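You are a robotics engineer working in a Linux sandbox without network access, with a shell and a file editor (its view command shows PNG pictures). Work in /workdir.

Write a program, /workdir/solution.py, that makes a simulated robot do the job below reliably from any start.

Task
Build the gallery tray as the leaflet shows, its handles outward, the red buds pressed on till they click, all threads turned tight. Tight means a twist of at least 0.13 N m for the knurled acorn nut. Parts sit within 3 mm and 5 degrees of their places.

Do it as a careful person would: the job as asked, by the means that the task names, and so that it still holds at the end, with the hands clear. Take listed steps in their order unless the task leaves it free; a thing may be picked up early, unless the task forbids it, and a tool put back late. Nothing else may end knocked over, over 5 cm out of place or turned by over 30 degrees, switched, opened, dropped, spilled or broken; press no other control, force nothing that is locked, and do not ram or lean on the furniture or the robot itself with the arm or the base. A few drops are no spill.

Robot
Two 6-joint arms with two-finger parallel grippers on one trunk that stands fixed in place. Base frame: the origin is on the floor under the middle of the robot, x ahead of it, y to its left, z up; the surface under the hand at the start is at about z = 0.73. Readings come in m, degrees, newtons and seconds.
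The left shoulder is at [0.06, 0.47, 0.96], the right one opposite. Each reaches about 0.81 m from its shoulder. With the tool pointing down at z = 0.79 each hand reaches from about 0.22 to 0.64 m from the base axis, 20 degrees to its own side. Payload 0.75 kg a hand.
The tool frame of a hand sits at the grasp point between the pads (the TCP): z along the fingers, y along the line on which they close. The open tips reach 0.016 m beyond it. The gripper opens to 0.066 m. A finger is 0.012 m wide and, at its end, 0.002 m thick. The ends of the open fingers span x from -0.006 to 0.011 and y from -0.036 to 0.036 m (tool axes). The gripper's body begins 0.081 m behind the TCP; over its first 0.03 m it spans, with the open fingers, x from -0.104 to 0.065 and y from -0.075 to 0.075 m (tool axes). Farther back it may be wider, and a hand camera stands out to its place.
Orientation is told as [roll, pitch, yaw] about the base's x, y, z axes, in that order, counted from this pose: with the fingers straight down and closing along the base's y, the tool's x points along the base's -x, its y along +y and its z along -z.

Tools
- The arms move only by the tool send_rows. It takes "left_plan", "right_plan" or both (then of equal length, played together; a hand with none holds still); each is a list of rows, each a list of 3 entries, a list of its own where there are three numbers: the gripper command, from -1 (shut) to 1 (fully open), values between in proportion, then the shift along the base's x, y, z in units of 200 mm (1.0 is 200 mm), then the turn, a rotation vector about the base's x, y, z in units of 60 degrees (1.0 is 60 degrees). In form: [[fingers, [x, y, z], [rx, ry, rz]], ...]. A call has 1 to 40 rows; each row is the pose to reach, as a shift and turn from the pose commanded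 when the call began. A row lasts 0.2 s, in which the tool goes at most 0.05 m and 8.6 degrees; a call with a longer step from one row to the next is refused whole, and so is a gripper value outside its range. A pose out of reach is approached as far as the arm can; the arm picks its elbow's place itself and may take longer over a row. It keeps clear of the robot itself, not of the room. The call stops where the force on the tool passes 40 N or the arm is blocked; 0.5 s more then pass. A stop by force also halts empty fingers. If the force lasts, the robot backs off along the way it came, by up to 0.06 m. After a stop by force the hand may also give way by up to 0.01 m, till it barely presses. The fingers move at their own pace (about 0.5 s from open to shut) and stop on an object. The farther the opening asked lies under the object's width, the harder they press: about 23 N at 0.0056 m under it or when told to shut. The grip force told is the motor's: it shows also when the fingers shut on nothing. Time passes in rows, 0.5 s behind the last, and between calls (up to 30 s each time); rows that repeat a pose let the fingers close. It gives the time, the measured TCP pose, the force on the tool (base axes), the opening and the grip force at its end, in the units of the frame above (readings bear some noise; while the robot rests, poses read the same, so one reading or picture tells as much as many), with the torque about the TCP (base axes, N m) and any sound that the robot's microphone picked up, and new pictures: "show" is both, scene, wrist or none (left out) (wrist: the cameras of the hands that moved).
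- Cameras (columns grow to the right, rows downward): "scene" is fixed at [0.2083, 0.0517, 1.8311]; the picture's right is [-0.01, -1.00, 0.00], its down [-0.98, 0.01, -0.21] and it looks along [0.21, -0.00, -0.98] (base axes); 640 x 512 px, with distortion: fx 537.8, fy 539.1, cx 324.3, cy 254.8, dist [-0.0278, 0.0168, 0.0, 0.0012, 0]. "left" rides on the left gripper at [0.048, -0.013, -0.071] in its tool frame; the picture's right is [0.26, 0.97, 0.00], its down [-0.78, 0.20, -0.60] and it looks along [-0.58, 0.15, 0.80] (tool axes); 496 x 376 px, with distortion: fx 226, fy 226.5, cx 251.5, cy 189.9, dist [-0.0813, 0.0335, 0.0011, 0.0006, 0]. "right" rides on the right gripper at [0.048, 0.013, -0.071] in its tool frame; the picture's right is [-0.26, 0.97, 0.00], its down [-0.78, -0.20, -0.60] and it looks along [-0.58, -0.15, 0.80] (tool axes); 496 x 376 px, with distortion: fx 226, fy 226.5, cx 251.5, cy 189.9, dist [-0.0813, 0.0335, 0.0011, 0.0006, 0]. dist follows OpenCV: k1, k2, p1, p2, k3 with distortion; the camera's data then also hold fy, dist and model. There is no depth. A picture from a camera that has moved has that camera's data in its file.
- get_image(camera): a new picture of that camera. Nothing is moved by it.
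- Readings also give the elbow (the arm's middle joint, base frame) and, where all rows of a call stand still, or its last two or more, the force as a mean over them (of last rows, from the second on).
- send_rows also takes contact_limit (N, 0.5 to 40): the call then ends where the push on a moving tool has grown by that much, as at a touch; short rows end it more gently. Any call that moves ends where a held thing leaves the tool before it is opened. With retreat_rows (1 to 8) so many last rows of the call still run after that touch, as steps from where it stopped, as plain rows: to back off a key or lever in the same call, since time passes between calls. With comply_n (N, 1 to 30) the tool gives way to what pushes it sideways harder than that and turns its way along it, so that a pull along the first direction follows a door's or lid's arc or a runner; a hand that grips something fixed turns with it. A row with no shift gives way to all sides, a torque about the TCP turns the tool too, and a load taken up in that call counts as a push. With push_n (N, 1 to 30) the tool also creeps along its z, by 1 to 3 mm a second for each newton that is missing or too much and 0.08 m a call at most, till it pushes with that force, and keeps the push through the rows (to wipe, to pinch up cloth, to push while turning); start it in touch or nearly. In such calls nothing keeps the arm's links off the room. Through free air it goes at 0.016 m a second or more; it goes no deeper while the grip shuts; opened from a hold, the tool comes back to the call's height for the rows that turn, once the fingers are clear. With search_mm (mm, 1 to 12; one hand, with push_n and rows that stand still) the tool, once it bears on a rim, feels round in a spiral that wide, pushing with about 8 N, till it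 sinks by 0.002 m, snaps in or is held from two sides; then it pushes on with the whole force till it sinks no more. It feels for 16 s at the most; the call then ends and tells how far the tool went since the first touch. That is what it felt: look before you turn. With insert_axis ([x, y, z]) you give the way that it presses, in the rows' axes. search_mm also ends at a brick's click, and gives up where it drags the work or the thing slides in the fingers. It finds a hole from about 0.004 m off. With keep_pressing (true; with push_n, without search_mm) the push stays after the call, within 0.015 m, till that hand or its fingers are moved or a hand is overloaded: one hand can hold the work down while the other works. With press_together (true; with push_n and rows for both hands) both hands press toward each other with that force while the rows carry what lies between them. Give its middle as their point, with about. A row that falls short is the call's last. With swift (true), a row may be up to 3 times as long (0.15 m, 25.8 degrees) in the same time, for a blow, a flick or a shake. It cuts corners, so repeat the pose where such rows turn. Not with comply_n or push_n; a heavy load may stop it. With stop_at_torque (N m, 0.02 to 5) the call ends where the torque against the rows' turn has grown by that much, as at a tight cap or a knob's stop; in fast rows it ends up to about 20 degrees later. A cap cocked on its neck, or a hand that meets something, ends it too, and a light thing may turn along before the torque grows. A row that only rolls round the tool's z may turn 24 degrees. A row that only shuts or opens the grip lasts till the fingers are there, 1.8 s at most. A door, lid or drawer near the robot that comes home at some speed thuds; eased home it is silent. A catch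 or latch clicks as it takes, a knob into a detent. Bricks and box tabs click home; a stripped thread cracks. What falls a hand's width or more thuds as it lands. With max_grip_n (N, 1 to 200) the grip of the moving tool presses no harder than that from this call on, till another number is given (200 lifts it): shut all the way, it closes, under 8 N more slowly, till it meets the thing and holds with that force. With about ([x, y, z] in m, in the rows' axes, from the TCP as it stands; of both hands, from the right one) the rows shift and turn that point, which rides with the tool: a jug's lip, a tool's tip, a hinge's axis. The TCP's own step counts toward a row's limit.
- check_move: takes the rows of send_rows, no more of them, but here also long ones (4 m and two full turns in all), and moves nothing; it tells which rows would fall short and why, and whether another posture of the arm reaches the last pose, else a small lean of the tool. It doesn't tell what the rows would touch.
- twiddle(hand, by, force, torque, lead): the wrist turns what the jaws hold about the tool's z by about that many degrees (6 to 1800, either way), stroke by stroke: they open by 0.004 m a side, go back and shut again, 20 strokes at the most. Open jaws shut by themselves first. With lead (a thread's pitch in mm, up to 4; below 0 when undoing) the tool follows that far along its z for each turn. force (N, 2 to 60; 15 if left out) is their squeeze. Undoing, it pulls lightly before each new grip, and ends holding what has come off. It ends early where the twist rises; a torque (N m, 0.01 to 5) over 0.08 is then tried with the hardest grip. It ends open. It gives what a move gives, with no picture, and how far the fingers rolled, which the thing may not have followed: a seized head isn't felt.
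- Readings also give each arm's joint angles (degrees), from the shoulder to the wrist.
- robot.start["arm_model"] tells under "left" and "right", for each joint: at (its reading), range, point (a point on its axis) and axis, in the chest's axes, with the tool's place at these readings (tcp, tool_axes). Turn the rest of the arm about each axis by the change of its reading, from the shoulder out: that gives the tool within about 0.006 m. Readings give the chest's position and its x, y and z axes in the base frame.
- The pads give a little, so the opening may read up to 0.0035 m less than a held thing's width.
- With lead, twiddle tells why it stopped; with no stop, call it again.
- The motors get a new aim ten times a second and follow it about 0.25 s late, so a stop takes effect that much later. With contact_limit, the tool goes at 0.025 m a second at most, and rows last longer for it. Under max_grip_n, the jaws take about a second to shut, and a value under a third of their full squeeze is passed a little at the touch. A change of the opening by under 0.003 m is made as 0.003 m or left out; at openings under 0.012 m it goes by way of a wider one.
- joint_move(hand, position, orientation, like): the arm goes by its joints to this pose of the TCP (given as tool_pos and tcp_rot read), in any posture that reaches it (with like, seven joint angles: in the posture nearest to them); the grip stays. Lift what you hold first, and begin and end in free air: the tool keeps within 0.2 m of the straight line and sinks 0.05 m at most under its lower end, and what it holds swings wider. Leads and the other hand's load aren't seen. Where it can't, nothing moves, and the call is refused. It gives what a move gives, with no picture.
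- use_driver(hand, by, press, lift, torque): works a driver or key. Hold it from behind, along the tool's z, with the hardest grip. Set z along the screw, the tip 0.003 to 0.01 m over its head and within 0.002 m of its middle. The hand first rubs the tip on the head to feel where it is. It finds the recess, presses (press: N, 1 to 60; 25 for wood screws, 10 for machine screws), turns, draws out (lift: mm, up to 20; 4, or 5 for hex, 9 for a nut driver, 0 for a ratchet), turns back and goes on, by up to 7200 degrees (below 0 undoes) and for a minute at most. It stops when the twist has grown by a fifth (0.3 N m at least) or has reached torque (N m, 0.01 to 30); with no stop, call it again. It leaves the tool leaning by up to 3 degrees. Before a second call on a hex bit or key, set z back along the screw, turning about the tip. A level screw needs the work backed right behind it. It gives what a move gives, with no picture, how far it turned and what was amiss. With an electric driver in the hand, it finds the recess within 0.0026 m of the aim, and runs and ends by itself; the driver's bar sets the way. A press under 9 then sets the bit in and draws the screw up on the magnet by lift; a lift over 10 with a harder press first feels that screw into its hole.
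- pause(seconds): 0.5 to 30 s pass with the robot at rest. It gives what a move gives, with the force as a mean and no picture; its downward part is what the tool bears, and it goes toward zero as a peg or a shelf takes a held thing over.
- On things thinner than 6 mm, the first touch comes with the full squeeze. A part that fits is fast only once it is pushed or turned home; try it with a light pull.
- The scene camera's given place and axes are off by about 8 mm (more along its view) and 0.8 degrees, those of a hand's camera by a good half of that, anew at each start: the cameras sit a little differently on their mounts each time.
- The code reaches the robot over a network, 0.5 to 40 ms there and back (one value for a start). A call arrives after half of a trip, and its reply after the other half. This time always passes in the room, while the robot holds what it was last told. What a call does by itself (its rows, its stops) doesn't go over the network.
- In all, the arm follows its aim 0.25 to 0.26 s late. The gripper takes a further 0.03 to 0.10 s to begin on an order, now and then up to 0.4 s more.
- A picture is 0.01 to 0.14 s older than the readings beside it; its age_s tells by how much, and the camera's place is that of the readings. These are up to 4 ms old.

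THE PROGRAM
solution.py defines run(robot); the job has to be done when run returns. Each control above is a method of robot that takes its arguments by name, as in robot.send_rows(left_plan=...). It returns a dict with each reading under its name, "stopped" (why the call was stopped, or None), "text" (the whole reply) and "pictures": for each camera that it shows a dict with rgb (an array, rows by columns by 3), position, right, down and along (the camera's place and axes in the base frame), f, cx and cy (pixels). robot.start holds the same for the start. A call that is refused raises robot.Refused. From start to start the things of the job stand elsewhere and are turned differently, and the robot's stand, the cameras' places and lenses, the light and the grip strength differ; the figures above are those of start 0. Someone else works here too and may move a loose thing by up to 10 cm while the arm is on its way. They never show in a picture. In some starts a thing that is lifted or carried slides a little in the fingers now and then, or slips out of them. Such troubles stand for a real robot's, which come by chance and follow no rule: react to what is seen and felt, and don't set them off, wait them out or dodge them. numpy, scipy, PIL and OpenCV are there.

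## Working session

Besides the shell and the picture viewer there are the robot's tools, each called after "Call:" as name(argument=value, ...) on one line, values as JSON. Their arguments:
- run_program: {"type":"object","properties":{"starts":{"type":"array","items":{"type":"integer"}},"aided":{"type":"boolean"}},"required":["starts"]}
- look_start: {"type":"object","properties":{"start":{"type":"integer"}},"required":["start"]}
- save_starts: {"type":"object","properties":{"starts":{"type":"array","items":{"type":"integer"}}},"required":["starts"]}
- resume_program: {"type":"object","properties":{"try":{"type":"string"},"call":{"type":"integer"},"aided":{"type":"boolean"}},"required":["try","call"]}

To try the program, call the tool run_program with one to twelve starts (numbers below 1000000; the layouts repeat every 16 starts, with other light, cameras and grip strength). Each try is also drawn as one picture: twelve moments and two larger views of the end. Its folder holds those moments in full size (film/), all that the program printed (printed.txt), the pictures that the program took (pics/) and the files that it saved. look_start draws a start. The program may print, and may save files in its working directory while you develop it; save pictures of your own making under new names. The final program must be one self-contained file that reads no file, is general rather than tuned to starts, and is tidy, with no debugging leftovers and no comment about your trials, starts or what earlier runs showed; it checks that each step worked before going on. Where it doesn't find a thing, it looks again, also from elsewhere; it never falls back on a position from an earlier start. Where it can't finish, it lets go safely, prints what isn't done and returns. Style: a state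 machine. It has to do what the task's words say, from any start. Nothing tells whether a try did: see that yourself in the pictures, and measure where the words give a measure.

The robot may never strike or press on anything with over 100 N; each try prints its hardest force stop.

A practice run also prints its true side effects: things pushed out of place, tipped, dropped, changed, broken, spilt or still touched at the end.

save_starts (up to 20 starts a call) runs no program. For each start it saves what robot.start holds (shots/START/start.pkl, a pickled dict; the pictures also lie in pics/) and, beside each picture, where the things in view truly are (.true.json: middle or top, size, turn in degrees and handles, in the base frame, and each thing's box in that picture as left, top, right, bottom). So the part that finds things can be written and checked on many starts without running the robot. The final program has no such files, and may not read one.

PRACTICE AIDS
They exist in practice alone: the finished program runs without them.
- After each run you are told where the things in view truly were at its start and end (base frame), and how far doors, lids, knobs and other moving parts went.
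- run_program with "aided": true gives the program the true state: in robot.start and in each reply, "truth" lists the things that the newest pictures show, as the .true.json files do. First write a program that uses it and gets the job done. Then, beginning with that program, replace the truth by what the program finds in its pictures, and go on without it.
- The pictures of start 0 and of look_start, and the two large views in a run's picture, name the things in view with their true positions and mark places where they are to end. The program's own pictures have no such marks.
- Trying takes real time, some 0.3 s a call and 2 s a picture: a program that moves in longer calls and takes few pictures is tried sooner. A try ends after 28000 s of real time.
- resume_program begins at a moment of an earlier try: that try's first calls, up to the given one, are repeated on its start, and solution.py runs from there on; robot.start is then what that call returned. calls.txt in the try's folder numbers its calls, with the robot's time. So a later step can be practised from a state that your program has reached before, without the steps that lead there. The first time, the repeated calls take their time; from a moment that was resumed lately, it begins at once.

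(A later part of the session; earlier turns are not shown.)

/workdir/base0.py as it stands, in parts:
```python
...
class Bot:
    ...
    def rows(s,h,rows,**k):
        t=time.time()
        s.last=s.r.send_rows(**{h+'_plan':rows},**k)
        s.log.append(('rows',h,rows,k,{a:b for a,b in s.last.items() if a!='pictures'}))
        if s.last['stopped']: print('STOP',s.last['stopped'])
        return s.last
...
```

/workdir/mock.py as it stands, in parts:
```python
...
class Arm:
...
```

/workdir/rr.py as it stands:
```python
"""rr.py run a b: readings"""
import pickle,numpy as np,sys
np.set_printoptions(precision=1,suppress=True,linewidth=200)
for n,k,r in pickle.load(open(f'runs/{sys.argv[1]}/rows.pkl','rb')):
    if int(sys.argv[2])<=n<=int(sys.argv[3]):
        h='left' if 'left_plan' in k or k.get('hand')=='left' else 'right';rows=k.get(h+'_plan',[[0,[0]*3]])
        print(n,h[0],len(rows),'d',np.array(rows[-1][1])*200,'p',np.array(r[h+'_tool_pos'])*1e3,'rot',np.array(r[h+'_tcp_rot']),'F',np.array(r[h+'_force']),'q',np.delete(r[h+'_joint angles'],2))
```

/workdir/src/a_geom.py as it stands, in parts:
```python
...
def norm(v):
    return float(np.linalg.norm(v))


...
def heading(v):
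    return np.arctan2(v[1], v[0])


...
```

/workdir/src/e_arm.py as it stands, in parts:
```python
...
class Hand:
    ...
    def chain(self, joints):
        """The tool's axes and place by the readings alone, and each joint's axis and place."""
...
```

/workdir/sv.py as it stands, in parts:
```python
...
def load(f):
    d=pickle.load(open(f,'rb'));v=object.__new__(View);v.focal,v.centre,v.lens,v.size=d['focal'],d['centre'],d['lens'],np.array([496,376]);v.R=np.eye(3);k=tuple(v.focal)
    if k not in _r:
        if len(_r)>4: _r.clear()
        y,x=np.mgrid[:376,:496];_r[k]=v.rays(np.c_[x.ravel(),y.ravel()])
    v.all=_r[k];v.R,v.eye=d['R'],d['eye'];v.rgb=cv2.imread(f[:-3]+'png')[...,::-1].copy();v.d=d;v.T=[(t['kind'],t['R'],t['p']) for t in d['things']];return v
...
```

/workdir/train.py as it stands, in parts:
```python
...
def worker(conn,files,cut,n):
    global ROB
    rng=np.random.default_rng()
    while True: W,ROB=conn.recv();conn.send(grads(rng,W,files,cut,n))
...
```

```bash
cd /workdir && python - <<'E'
from dev import *
L=pickle.load(open('v/lay.pkl','rb'))
for n in sorted(L):
    T=L[n];m=T[0];print(n,m[0],m[2][:2]*1e3,round(heading(m[1][:,0])/DEG),'minx',round(min(t[2][0] for t in T)*1e3),'maxy',round(max(t[2][1] for t in T)*1e3),'frame',[(np.round(t[2][:2]*1e3).tolist(),round(heading(t[1][:,0])/DEG)) for t in T if t[0]=='frame'])
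E
cat /tmp/l5.log; cat l5.py
```

```text
16 mat [474.4  45.4] -90 minx 264 maxy 455 frame [([540.0, 45.0], -90)]
17 mat [474.4  45.1] -90 minx 296 maxy 480 frame [([540.0, 45.0], -90)]
18 mat [474.3  95.1] -90 minx 295 maxy 489 frame [([563.0, 80.0], -10)]
19 mat [474.3  45.5] -90 minx 266 maxy 449 frame [([560.0, 93.0], 9)]
20 mat [474.5  95.3] -90 minx 286 maxy 504 frame [([540.0, 95.0], -90)]
21 mat [474.5  95.6] -90 minx 289 maxy 493 frame [([583.0, 152.0], 2)]
22 mat [474.3  44.9] -90 minx 271 maxy 481 frame [([540.0, 45.0], -90)]
23 mat [524.4  44.9] -90 minx 317 maxy 449 frame [([590.0, 45.0], -90)]
24 mat [474.3  45. ] -90 minx 266 maxy 425 frame [([540.0, 45.0], -90)]
25 mat [478.7  51.9] -89 minx 281 maxy 476 frame [([545.0, 53.0], -89)]
26 mat [474.5  45.1] -90 minx 272 maxy 481 frame [([576.0, 19.0], 166)]
27 mat [474.4  45.2] -90 minx 297 maxy 461 frame [([540.0, 45.0], -90)]
28 mat [474.5  95.2] -90 minx 291 maxy 472 frame [([540.0, 95.0], -90)]
29 mat [474.3 145.1] -90 minx 277 maxy 526 frame [([591.0, 87.0], 179)]
30 mat [483.4 145.8] -90 minx 279 maxy 576 frame [([615.0, 125.0], 88)]
31 mat [474.6  44.9] -90 minx 268 maxy 461 frame [([540.0, 45.0], -90)]
032_start16 124 28
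032_start17 216 60
032_start22 190 56
032_start23 77 18
032_start24 89 19
032_start25 131 36
"""l5.py run... : label the snapshots of runs -> ds/"""
import os;os.environ['OMP_NUM_THREADS']=os.environ['OPENBLAS_NUM_THREADS']='1'
from l4 import *
import core,types
cv2.setNumThreads(0)
KIND={'cast foot frame':'frame','chased oblong plate':'plate','baluster':'baluster','gallery rail':'rail','scroll handle':'handle','rosette':'rosette','knurled acorn nut':'nut','enamel bud':'bud'}
MID={k:(core.CLOUDS[k].min(0)+core.CLOUDS[k].max(0))/2 for k in core.COUNT}
def mid(t): return t['p']+t['R']@MID[t['kind']]
def cam(f,d,he):
    c=object.__new__(g0.Cam);c.R,c.c,c.f,c.pp,c.d=d['R'].copy(),d['eye'].copy(),d['focal'],d['centre'],d['lens'];c.rgb=cv2.imread(f[:-3]+'png')[...,::-1].copy()
    c.he,c.name=he,d['side'];c.st={c.name+'_opening':d['opening']};c.fm=fmask(c);return c
def rigid(c,T,idx,Ls,sp,sr,pivot,extra=None):
    """move T[idx] together; returns T, score"""
    T=list(T);x0=np.zeros(6);pr=np.r_[[1/sp]*3,[1/sr]*3]**2;score=0
    for Lw in Ls:
        S=[(Pl@T[i][1].T+T[i][2],n) for i,Pl,n,k,K in samples(M,c,T,idx,c.fm if extra is None else extra) if len(Pl)]
        if sum(len(s[0]) for s in S)<8: return T,0
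        Pw,n=(np.concatenate(a) for a in zip(*S));off,w=match(c,Pw,n,Lw);g=grad(c,Pw,n);J=np.c_[g,np.cross(Pw-pivot,g)];x=np.zeros(6)
        for _ in range(3): ww=w/(1+((off-J@x)/(.3*Lw))**2);x=np.linalg.solve(J.T@(J*ww[:,None])*.5+np.diag(pr),J.T@(ww*off)*.5-pr*x0)
        x0+=x;score=np.mean(w*(abs(off-J@x)<.7))
        for i in idx: k,R,p=T[i];T[i]=(k,turn(x[3:])@R,pivot+turn(x[3:])@(p-pivot)+x[:3])
    return T,score
def blob(c,centre,r):
    ray=(allrays(c)@c.R.T);to=centre-c.c;along=ray@to;return ((to@to-along**2<r*r)&(along>0)).reshape(376,496)
def other_arm(c,side,joints,errors,opening):
    h=object.__new__(core.Hand);h.sign=-1 if side=='left' else 1;h.shoulder=np.array([.06,-h.sign*.47,.96]);h.joints,h.errors=joints,errors
    R,p=h.pose();pl=h.chain(joints+errors[:6])[3];out=np.zeros((376,496),'u1');inn=out.copy()
    def hull(m,P):
        Q=(P-c.c)@c.R;ok=(Q[:,2]>.03)&(np.hypot(Q[:,0],Q[:,1])<2.2*Q[:,2])
        if ok.sum()>2: cv2.fillConvexPoly(m,cv2.convexHull(c.pc(Q[ok]).astype('i4')),1)
    def box(lo,hi): return np.array([(x,y,z) for x in np.linspace(lo[0],hi[0],4) for y in np.linspace(lo[1],hi[1],4) for z in np.linspace(lo[2],hi[2],3)])*MM@R.T+p
    ball=unit(np.random.default_rng(0).normal(size=(40,3)));w=opening*500
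    hull(out,box((-110,-80,-170),(95,80,-50)));hull(inn,box((-25,-35,-160),(25,35,-90)))
    for s in(1,-1):
        hull(out,np.r_[box((-6,s*(w-4),10),(14,s*(w+8),20)),box((-34,s*(w-4),-85),(36,s*(w+40),-30))])
    for a,b in zip([pl[0],pl[2],pl[4]],[pl[2],pl[4],pl[5]]):
        for t in np.linspace(0,1,6)[:-1]: seg=np.r_[a+(b-a)*t+0*ball,a+(b-a)*(t+.2)+0*ball];hull(out,seg+np.r_[ball,ball]*.075);hull(inn,seg+np.r_[ball,ball]*.015)
    return out>0,inn>0
def label_run(run,only=None):
    fs=sorted(glob.glob(f'runs/{run}/snap/*.pkl'));D=[pickle.load(open(f,'rb')) for f in fs];he={d['side']:d['he'] for d in D};err={d['side']:d['errors'] for d in D}
    rows=pickle.load(open(f'runs/{run}/rows.pkl','rb')) if os.path.exists(f'runs/{run}/rows.pkl') else [];n=0;out=[]
    pool=[(d['n'],t) for d in D for t in d['things'] if t['kind'] in MID and t['parent'] not in('left','right') and (t['parent'] or t['fit'] and t['fit'][2] and t['fit'][0]>.6)]
    for j,(f,d) in enumerate(zip(fs,D)):
        name=f'{run}_{d["n"]}'
        if only and d['n'] not in only or not only and os.path.exists(f'ds/{name}.npy') or not d['truth']: continue
        c=cam(f,d,he[d['side']]);cur=[dict(t) for t in d['things'] if t['kind'] in MID];Ob=[dict(d['things'][0],ok=True)];blobs=[];boxes=[]
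        for u in d['truth']:
            k=KIND.get(u['name']);ce=np.array(u['centre'])
            if not k: continue
            t=min((t for t in cur if t['kind']==k and 'ok' not in t),key=lambda t:norm(mid(t)-ce),default=None)
            if t and norm(mid(t)-ce)<(.012 if t['parent'] in he else .006): t['ok']=True;Ob.append(t);continue
            P=[(abs(m-d['n']),i) for i,(m,t) in enumerate(pool) if t['kind']==k and norm(mid(t)-ce)<.0045 and min(abs(core.tilt_of(t['R'])/DEG-x) for x in(u['tilt'],180-u['tilt']))<8 and (k in core.RADIUS or abs((core.heading(t['R'][:,0])/DEG-u['yaw']+45)%90-45)<3)]
            if P: Ob.append(dict(pool[min(P)[1]][1],ok=True,fit=None))
            elif k in core.RADIUS or k=='handle': blobs.append((ce,.021 if k!='handle' else .068))
            else: blobs.append((ce,.175))
        for t in cur:
            if 'ok' in t: continue
            unlisted=t['kind'] in('bud','nut');t['ok']=unlisted and bool(t['parent'] or t['fit'] and t['fit'][0]>.5)
            if unlisted or not any(o['kind']==t['kind'] and norm(mid(o)-mid(t))<(.02 if t['kind'] in core.RADIUS else .1) for o in Ob): Ob.append(t)
        for m,t in pool:
            if t['kind'] in('bud','nut') and t['parent']!='frame' and m>d['n']-60 and not any(norm(mid(o)-mid(t))<.012 for o in Ob[1:]) and not any(norm(b[0]-mid(t))<.006 for b in blobs): blobs.append((mid(t),.016))
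        prep(c);T=[(t['kind'],t['R'],t['p']) for t in Ob]+fing(c);held=[i for i,t in enumerate(Ob) if t['parent'] in he];fixed=[i for i in range(len(Ob)) if i not in held and Ob[i]['ok']]
        oth='right' if d['side']=='left' else 'left';r=[x for x in rows if x[0]<d['n']]
        arm=other_arm(c,oth,np.delete(r[-1][2][oth+'_joint angles'],2)*DEG,err.get(oth,np.zeros(15)),r[-1][2][oth+'_opening']) if r else None
        fm=c.fm.copy()
        if arm: fm[arm[0]&(c.rgb.max(2)<110)]=1
        pivot=c.c+c.R[:,2]*.15;T,s0=rigid(c,T,fixed,(4,3,2),.0015,.008,pivot,fm)
        if s0<.25 and not held and not only: drop(c);continue
        tray=[i for i in fixed if Ob[i]['parent']=='frame' or Ob[i]['kind']=='frame']
        if len(tray)>1: T,_=rigid(c,T,tray,(3,2),.001,.006,T[tray[0]][2],fm)
        for i in held:
            starts=[T[i]];k=Ob[i]['kind']
            if Ob[i]['parent']==d['side']:
                for e in D[max(j-3,0):j+4]:
                    starts+=[(k,d['R']@e['R'].T@t['R'],d['eye']+d['R']@e['R'].T@(t['p']-e['eye'])) for t in e['things'] if e is not d and e['side']==d['side'] and t['id']==Ob[i]['id'] and t['parent']==d['side'] and t['fit'] and t['fit'][2]]
            pv=T[-1][2]+T[-1][1][:,2]*.012 if Ob[i]['parent']==d['side'] else mid(Ob[i]);C=[rigid(c,T[:i]+[s]+T[i+1:],[i],(4,3,2,1.5),.001,.04 if k in core.RADIUS else .015,pv,fm) for s in starts[:4]];T=max(C,key=lambda x:x[1])[0]
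        keep=c.fm;c.fm=fm;T,q=tight(M,c,T,range(len(Ob)));c.fm=keep
        lim={'mat':.3,'plate':.3,'frame':.35,'baluster':.38,'rail':.42};good_tray=sum(q[i][0]*q[i][1] for i in tray if i in q)>.45*sum(q[i][1] for i in tray if i in q)>25
        bad=[i for i,o in enumerate(Ob) if not o['ok'] or q.get(i,(1,0))[0]<lim.get(o['kind'],.45)*(.5 if i in tray and good_tray else 1)]
        L,W=finish(M,c,T,len(Ob),bad);own=(L==FINGER)
        rd=cv2.erode((red(c)&(c.rgb[...,0]>2*c.rgb[...,1].astype(int))&(L==MAT)).astype('u1'),np.ones((3,3)));L[(cv2.dilate(rd,np.ones((9,9)))>0)&~own&(L!=BUD_SIDE)]=255
        for ce,r in blobs: L[blob(c,ce,r)&~own]=255
        if arm:
            dark=cv2.erode(((c.rgb.max(2)<125)&(c.rgb.max(2).astype(int)-c.rgb.min(2)<14)).astype('u1'),np.ones((5,5)))>0
            L[arm[0]&~own]=255;L[arm[1]|arm[0]&dark&(W<0)]=FINGER
        out.append((name,c,L,' '.join(f'{Ob[i]["kind"][:4]}{"*"*(i in held)}:{q.get(i,(0,))[0]:.2f}' for i in range(len(Ob)) if i in q and(i in bad or i in held))))
        if not only: store(name,c,L);out=[];n+=1
    return out or n
if __name__=='__main__':
    if sys.argv[1]=='show':
        import mont,sv;ims=[]
        for a in sys.argv[2:]:
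            run,ns=a.split(':')
            for name,c,L,txt in label_run(run,[int(x) for x in ns.split(',')]):
                im=sv.edges(c.rgb,L);im[L==255]=(im[L==255]*.6+np.array([100,0,100])).astype('u1');im=im[...,::-1].copy();cv2.putText(im,name[9:]+' '+txt,(3,14),0,.4,(255,255,255));ims.append(im)
        mont.mont(ims,4,'v/m.png')
    else:
        for run in sys.argv[1:]: t=time.time();print(run,label_run(run),round(time.time()-t),flush=True)
```

```bash
cd /workdir && rm -f v/m.png; python l5.py show 032_start22:479,484,526,530 032_start17:109,110 032_start24:116 032_start16:227
```

```text
(no output)
```

View /workdir/v/m.png

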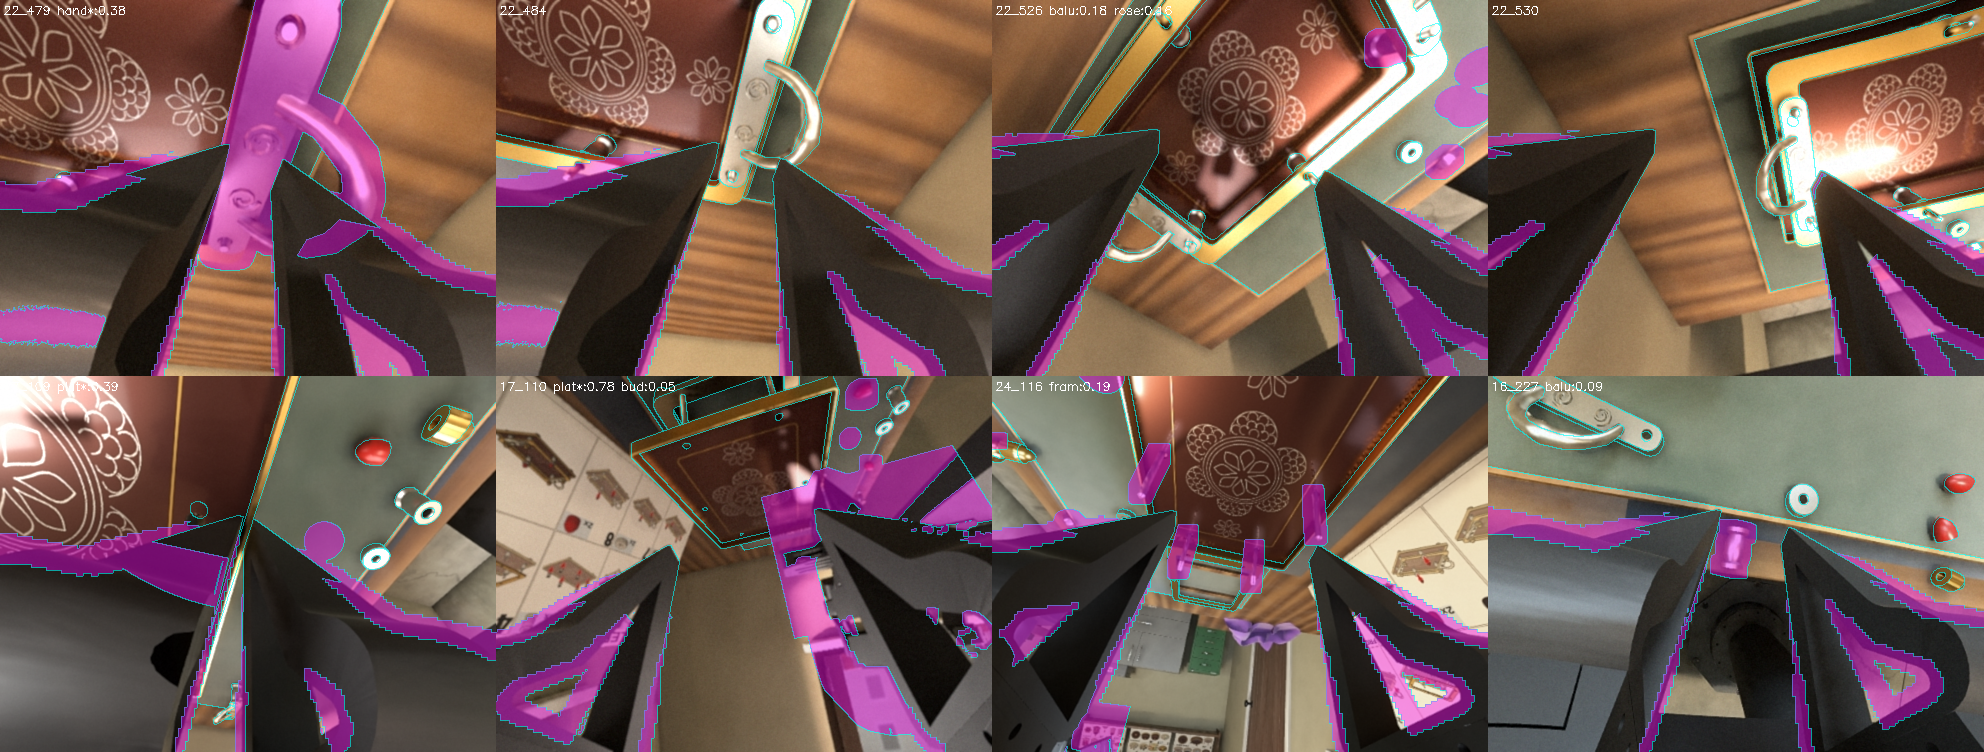

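```bash
cd /workdir && (NEW=26 REP=1 nohup python train.py v/w3.pkl 32 0.012 2 0.3 v/w2.pkl > v/w3.log 2>&1 &)
./tt 032_start17 279 297 150 | grep -v "go l"; ./tt 032_start25 205 222 150| grep -v "go l"; grep -h "slip_on ->" runs/032*/trace.txt | awk '{print $NF}' | sort | uniq -c
```

```text
 279 352.4 look l 279 plat:0.65/252 fram:0.00/44X balu*:0.68/52 | frame[-0.6 3.8 0.1]t0/0 baluster[-1.5 0.2 -1.1]t12/9
 279 352.4 slip_on [2]
 283 356.8 line_up 0.9 [0.2 0.9 0. ] h3.3
 284 358.4 sink 838.3 miss 7.1 off [1.3 0.9 0.1] op14.4 Fz10
 285 364.1 wiggle miss [3.7 0.8 7. ]
 285 364.1 slip_on -> False
 288 366.6 look l 288 plat:0.66/261 fram:0.03/58X balu*:0.71/54 | frame[-0.7 4.8 0.1]t0/0 baluster[-1.4 -0.1 -2.4]t11/9
 290 368.2 look l 290 plat:0.62/245 fram:0.00/42X balu*:0.68/52 | frame[-0.7 4.6 0.1]t0/0 baluster[-0.6 0.2 -1.8]t11/9
 290 368.2 slip_on [3]
 293 371.6 line_up 0.2 [-0.1 0.1 0. ] h2.3
 294 373.1 sink 838.4 miss 6.9 off [0.6 -0.1 -0.1] op14.4 Fz12
 295 378.9 wiggle miss [3.3 0.1 7. ]
 295 378.9 slip_on -> False
 296 380.2 engage -> False
 296 380.2 SETBACK the baluster does not go on
 297 381.3 put_down [left]
 206 265.0 look l 206 plat:0.72/392 fram:0.19/80X balu:0.01/29X balu:0.09/27X balu*:0.57/54 | frame[-1.1 1.8 0.1]t0/0 baluster[-1.1 -2.4 -0.3]t
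 206 265.0 slip_on [2]
 209 268.3 line_up 0.3 [0.2 -0.2 0. ] h4.1
 210 269.8 sink 843.7 miss 6.4 off [1.2 -0.6 -0.6] op14.6 Fz9
 211 275.5 wiggle miss [3.9 -0.3 6.5]
 211 275.5 slip_on -> False
 214 278.0 look l 214 plat:0.84/364 fram:0.11/73X balu:0.08/28X balu:0.45/24X balu*:0.54/64 | frame[-1. 1.8 0.1]t0/0 baluster[-0.9 -1.6 -0.9]t
 216 279.5 look l 216 plat:0.75/395 fram:0.16/79X balu:0.01/29X balu:0.32/30X balu*:0.52/65 | frame[-1. 1.9 0.1]t0/0 baluster[-0.8 -2. -0.6]t
 216 279.5 slip_on [3]
 218 282.0 line_up 0.6 [-0.6 0.1 0. ] h4.1
 219 283.6 sink 843.2 miss 6.7 off [0.2 0.2 -0.3] op14.6 Fz11
 220 289.3 wiggle miss [3.4 0.6 6.5]
 220 289.3 slip_on -> False
 221 290.6 engage -> False
 221 290.6 SETBACK the baluster does not go on
 222 291.7 put_down [left]
     27 False
     34 True
```

```bash
cd /workdir && python rr.py 032_start23 133 139; python rr.py 032_start23 185 190; grep -n "transfer \[\[frame" runs/*/trace.txt | cut -c1-90
```

```text
133 r 2 d [-0.3 -3.2 -9.6] p [534.9 -68.8 779.9] rot [  2.1  30.6 -78.9] F [-8.  -5.7  1.5] q [31.6 60.6 49.5 32.3 60.2 97. ]
134 r 1 d [0 0 0] p [534.9 -68.8 779.9] rot [  2.1  30.5 -78.7] F [-9.2 -4.5  2.6] q [31.6 60.7 49.5 32.2 60.3 97. ]
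135 r 11 d [-0.5  2.6 64.5] p [525.8 -72.5 786.3] rot [  5.4  28.5 -76.6] F [ 29.6  19.2 -17.4] q [32.7 55.9 57.3 30.6 55.3 95.4]
137 r 14 d [-0.8 -5.2 73.8] p [523.1 -75.  787.8] rot [  3.8  28.  -77.6] F [0.7 0.5 0.2] q [32.6 55.7 57.  29.9 56.8 96.8]
138 r 10 d [  9.9   3.5 147.5] p [521.7 -77.  792.4] rot [  2.3  27.3 -78.8] F [-0.3  1.  -1.6] q [32.6 55.6 56.1 28.8 58.8 98.8]
139 r 1 d [0 0 0] p [521.6 -76.9 792.3] rot [  2.2  27.3 -78.8] F [-4.3 -2.2  0.6] q [32.6 55.6 56.1 28.9 58.9 98.8]
185 r 1 d [0 0 0] p [520.6 -76.8 784.1] rot [  3.7  28.9 -76.4] F [ 0.8 -0.9  3.5] q [32.2 55.9 57.8 31.5 56.8 94.1]
186 r 11 d [ 0.1  4.  66.4] p [510.6 -81.2 786.6] rot [  6.2  26.6 -75. ] F [ 28.2  19.1 -18.5] q [33.3 52.  64.5 29.5 52.2 93.6]
188 r 14 d [ 0.1 -4.9 76.2] p [506.4 -83.1 787.8] rot [  4.7  26.2 -75.4] F [2.4 1.  0.1] q [33.3 51.8 64.4 28.9 53.8 94.5]
189 r 10 d [  4.2   4.7 136.6] p [503.1 -87.2 790. ] rot [  2.6  24.8 -76.7] F [ 0.3  0.8 -2.7] q [33.4 51.6 63.8 27.2 56.1 96.9]
190 r 1 d [0 0 0] p [503.9 -86.6 791.5] rot [  2.7  25.  -76.6] F [-2.2 -1.5  0.7] q [33.4 51.6 63.5 27.2 56.3 96.9]
runs/026_start50/trace.txt:135:  98  190.1 transfer [[frame@[563  81 735]]]
runs/026_start50/trace.txt:161: 113  214.0 transfer [[frame@[523  99 777]]]
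runs/026_start50/trace.txt:178: 119  223.1 transfer [[frame@[549 106 739]]]
runs/032_start23/trace.txt:170: 125  231.8 transfer [[frame@[610 -63 744]]]
runs/032_start23/trace.txt:242: 176  317.4 transfer [[frame@[589 -74 745]]]
runs/032_start23/trace.txt:301: 213  400.4 transfer [[frame@[574 -79 743]]]
```

```bash
cd /workdir && cat > /tmp/w.py <<'E'
from dev import *
from mock import Arm
import glob,re
a=Arm();a.sign=-1;a.shoulder=np.array([.06,.47,.96]);np.set_printoptions(precision=2)
for run in sorted(glob.glob('runs/032*')):
    R={n:r for n,k,r in pickle.load(open(run+'/rows.pkl','rb'))}
    for l in open(run+'/trace.txt'):
        if 'wiggle' in l:
            n=int(l.split()[0]);m=np.array(re.findall(r'-?[\d.]+',l.split('miss')[1]),float)
            if m[2]<4: continue
            q=np.delete(R[n]['left_joint angles'],2)*DEG;_,p,ax,pl=a.chain(q);J=np.cross(ax,p-pl).T;o=[]
            for c in([1,1,1,3,3,3],[1,1,.6,3,3,3],[1,1,1.6,3,3,3]): d=J@(c*J[2]);o.append((d/d[2]*m[2])[:2])
            print(run[-2:],n,m,*o,R[n]['left_force'])
E
python /tmp/w.py
```

```text
17 75 [ 1.3 -2.5  8.7] [ 2.02 -2.07] [ 1.79 -1.79] [ 2.3  -2.42] [-10.0, 9.7, 2.6]
17 98 [ 3.2 -2.2  8.6] [ 2.   -2.04] [ 1.77 -1.76] [ 2.27 -2.38] [-2.9, 2.5, 5.0]
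17 120 [ 3.  -2.6  9. ] [ 2.14 -2.19] [ 1.9  -1.89] [ 2.43 -2.56] [2.9, -3.3, 4.1]
17 143 [ 2.5 -1.3  8.7] [ 2.07 -2.12] [ 1.83 -1.83] [ 2.35 -2.47] [-6.6, 6.8, 2.8]
17 264 [3.6 1.6 6.3] [ 3.69 -1.23] [ 3.04 -0.98] [ 4.44 -1.51] [-2.7, 1.1, 9.7]
17 274 [4.9 0.7 7.2] [ 4.17 -1.37] [ 3.44 -1.1 ] [ 5.02 -1.69] [-5.7, 1.4, 9.3]
17 285 [3.7 0.8 7. ] [ 4.06 -1.33] [ 3.35 -1.06] [ 4.89 -1.64] [-6.8, 2.7, 10.0]
17 295 [3.3 0.1 7. ] [ 4.07 -1.34] [ 3.35 -1.06] [ 4.9  -1.65] [-4.2, 1.7, 8.8]
17 342 [3.7 1.5 6.6] [ 2.92 -0.09] [ 2.45 -0.05] [ 3.49 -0.13] [-5.7, 0.0, 6.0]
17 352 [ 1.7 -2.9  9.5] [ 4.36 -0.17] [ 3.67 -0.11] [ 5.18 -0.24] [-13.2, -0.6, 11.7]
17 581 [ 5.5 -0.1  9.4] [ 4.94 -0.2 ] [ 4.13 -0.13] [ 5.89 -0.27] [-6.8, -0.6, 8.3]
22 463 [ 3.7 -0.7  6.8] [ 3.69 -0.42] [ 3.09 -0.4 ] [ 4.4  -0.43] [-7.0, 0.5, 7.7]
25 58 [ 2.8 -3.4 10.8] [ 2.73 -2.7 ] [ 2.4  -2.33] [ 3.14 -3.16] [-5.9, 5.4, 3.8]
25 80 [ 2.5 -2.5 10.8] [ 2.74 -2.75] [ 2.4  -2.38] [ 3.16 -3.2 ] [-7.9, 8.7, 2.4]
25 175 [ 1.6 -0.5  5.2] [ 3.48 -1.03] [ 2.93 -0.86] [ 4.15 -1.25] [-8.2, 1.9, 10.4]
25 193 [3.6 0.7 7.2] [3.91 0.  ] [3.18 0.03] [ 4.77 -0.03] [-7.2, -0.7, 9.6]
25 201 [2.6 0.1 6.8] [ 3.71 -0.  ] [3.01 0.02] [ 4.52 -0.03] [-6.8, -1.2, 8.2]
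25 211 [ 3.9 -0.3  6.5] [3.5  0.01] [2.84 0.03] [ 4.28 -0.01] [-5.7, -0.9, 8.0]
25 220 [3.4 0.6 6.5] [3.54 0.01] [2.88 0.03] [ 4.32 -0.02] [-6.4, -1.4, 9.9]
25 267 [4.1 0.7 8.8] [ 3.03 -0.6 ] [ 2.57 -0.49] [ 3.59 -0.74] [-8.0, 2.0, 6.2]
25 276 [ 3.2 -0.5  8.8] [ 2.98 -0.59] [ 2.53 -0.48] [ 3.54 -0.73] [-9.0, 1.1, 5.5]
25 287 [ 3.3 -0.4  8.9] [ 3.02 -0.59] [ 2.56 -0.48] [ 3.58 -0.73] [-10.5, 2.1, 7.2]
25 296 [ 3.4 -0.1  8.5] [ 2.88 -0.57] [ 2.44 -0.46] [ 3.42 -0.7 ] [-9.7, 1.8, 5.9]
25 322 [ 2.1 -0.2  6.5] [ 1.99 -0.86] [ 1.69 -0.72] [ 2.35 -1.03] [-10.8, 5.2, 4.2]
25 332 [ 2.3 -0.9  6.3] [ 1.94 -0.84] [ 1.65 -0.7 ] [ 2.29 -1.01] [-8.7, 3.0, 3.8]
25 344 [1.8 0.9 5.9] [ 1.81 -0.77] [ 1.54 -0.64] [ 2.14 -0.93] [-9.8, 3.8, 4.8]
25 353 [2.1 1.3 5.9] [ 1.82 -0.77] [ 1.55 -0.65] [ 2.16 -0.93] [-10.8, 5.5, 3.8]
25 399 [ 4.2  0.3 10.1] [ 3.44 -0.69] [ 2.92 -0.56] [ 4.08 -0.85] [-4.2, 0.6, 7.8]
25 409 [ 1.2 -2.7  7.4] [ 2.67 -0.57] [ 2.28 -0.47] [ 3.15 -0.69] [-9.0, 0.5, 7.1]
```

```bash
cd /workdir && cat d2.py; python - <<'E'
from dev import *
import glob,re
np.set_printoptions(precision=2)
for run in sorted(glob.glob('runs/032*')):
    S=[];
    for f in sorted(glob.glob(run+'/ck/0*.pkl'))[1:12]:
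        j=pickle.load(open(f,'rb'))[0];S.append(np.r_[j.worker.left.sag,j.worker.right.sag]/DEG)
    S=np.array(S);print(run[-2:],np.median(S,0),abs(S).max(0))
    M=[(np.linalg.norm(np.array(re.findall(r'-?[\d.]+',l.split('miss')[1].split(']')[0]),float)),int(l.split()[0])) for l in open(run+'/trace.txt') if ' go ' in l and ' T ' not in l]
    print('   ',np.percentile([m[0] for m in M],[50,80,90]),[(round(m),n) for m,n in M if m>7][:14])
E
```

```text
from dev import *
import glob,__main__
class Obj: pass
class Arm: pass
__main__.Obj,__main__.Arm=Obj,Arm
def ld(f): 
    job=pickle.load(open(f,'rb'))[0];return job,job.world,job.planner,job.worker
if __name__=='__main__':
  for f in sys.argv[1:]:
    job,W,P,w=ld(f);t=W.known('plate')[0];h=w.left;goals=P.seat_goals(w.frame,job.open_seats('plate'));ob=P.obstacles(t)
    print(f,short(w.frame),heading(w.frame.R[:,0])/DEG,short(t),'effort',P.plate_effort(*w.frame.pose()))
    for g in P.grips(t,True):
        e=h.effort(g.R,g.p)
        if e==np.inf: continue
        out=[]
        for d in(1,12,23):
            R,p=drooped(*t.pose(),g.pad,d);Rs,ps,_=goals.tool_poses(g.R.T@R,(p-g.p)@g.R);k=np.argmin(P.span(ps))
            out.append('%.1f q%s/%d c%.1f'%(P.best_goal(h,g.R.T@R,(p-g.p)@g.R,g.hold,goals,h.solve(g.R,g.p),ob)[0],np.round(h.solve(Rs[k],ps[k])/DEG).astype(int)[1:],h.solve(Rs[k],ps[k]+goals.rise*UP)[2]/DEG,P.crowding(Rs[k],ps[k],g.hold+.006,ob.points,.001)))
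        print(short(g.pad),'%.1f %.1f %.1f'%(g.cost,e,P.crowding(g.R,P.off_the_floor(g).p,g.width,ob.points)),out)
16 [-0.01  0.    0.01  0.06  0.06  0.04  0.    0.02 -0.05 -0.12  0.03  0.06] [ 0.85 10.2   1.28  9.09  9.62 11.51  0.07  0.08  0.08  0.17  0.04  0.12]
    [ 1.49 33.41 44.77] [(51, 226), (27, 228), (50, 230), (33, 232), (33, 234), (25, 236), (25, 239), (21, 240), (50, 242), (61, 244), (47, 246), (32, 248), (23, 250), (45, 253)]
17 [-0.09  0.05 -0.1   0.07  0.13 -0.09 -0.05 -0.1   0.17 -0.15 -0.07 -0.07] [0.14 0.2  0.37 0.17 0.32 0.36 0.05 0.12 0.19 0.17 0.07 0.14]Traceback (most recent call last):
  File "<stdin>", line 9, in <module>
IndexError: list index out of range
```

```bash
cd /workdir; tail -3 v/w3.log; ps aux | grep -E "python" | grep -v grep | head; cat v/current; wc src/*.py
```

```text
2108 [520, 232, 290, 93, 131]
530 0.05 [0.6238 0.7705]
v/w2.pkl
    68    183   1518 src/a_geom.py
   160   1226   9064 src/b_models.py
   202   1440  11309 src/c_view.py
   401   2568  20896 src/d_world.py
   320   2136  16580 src/e_arm.py
   438   3390  24622 src/f_plan.py
   478   2728  23982 src/g_work.py
   256   1082  10905 src/h_job.py
  2323  14753 118876 total
```

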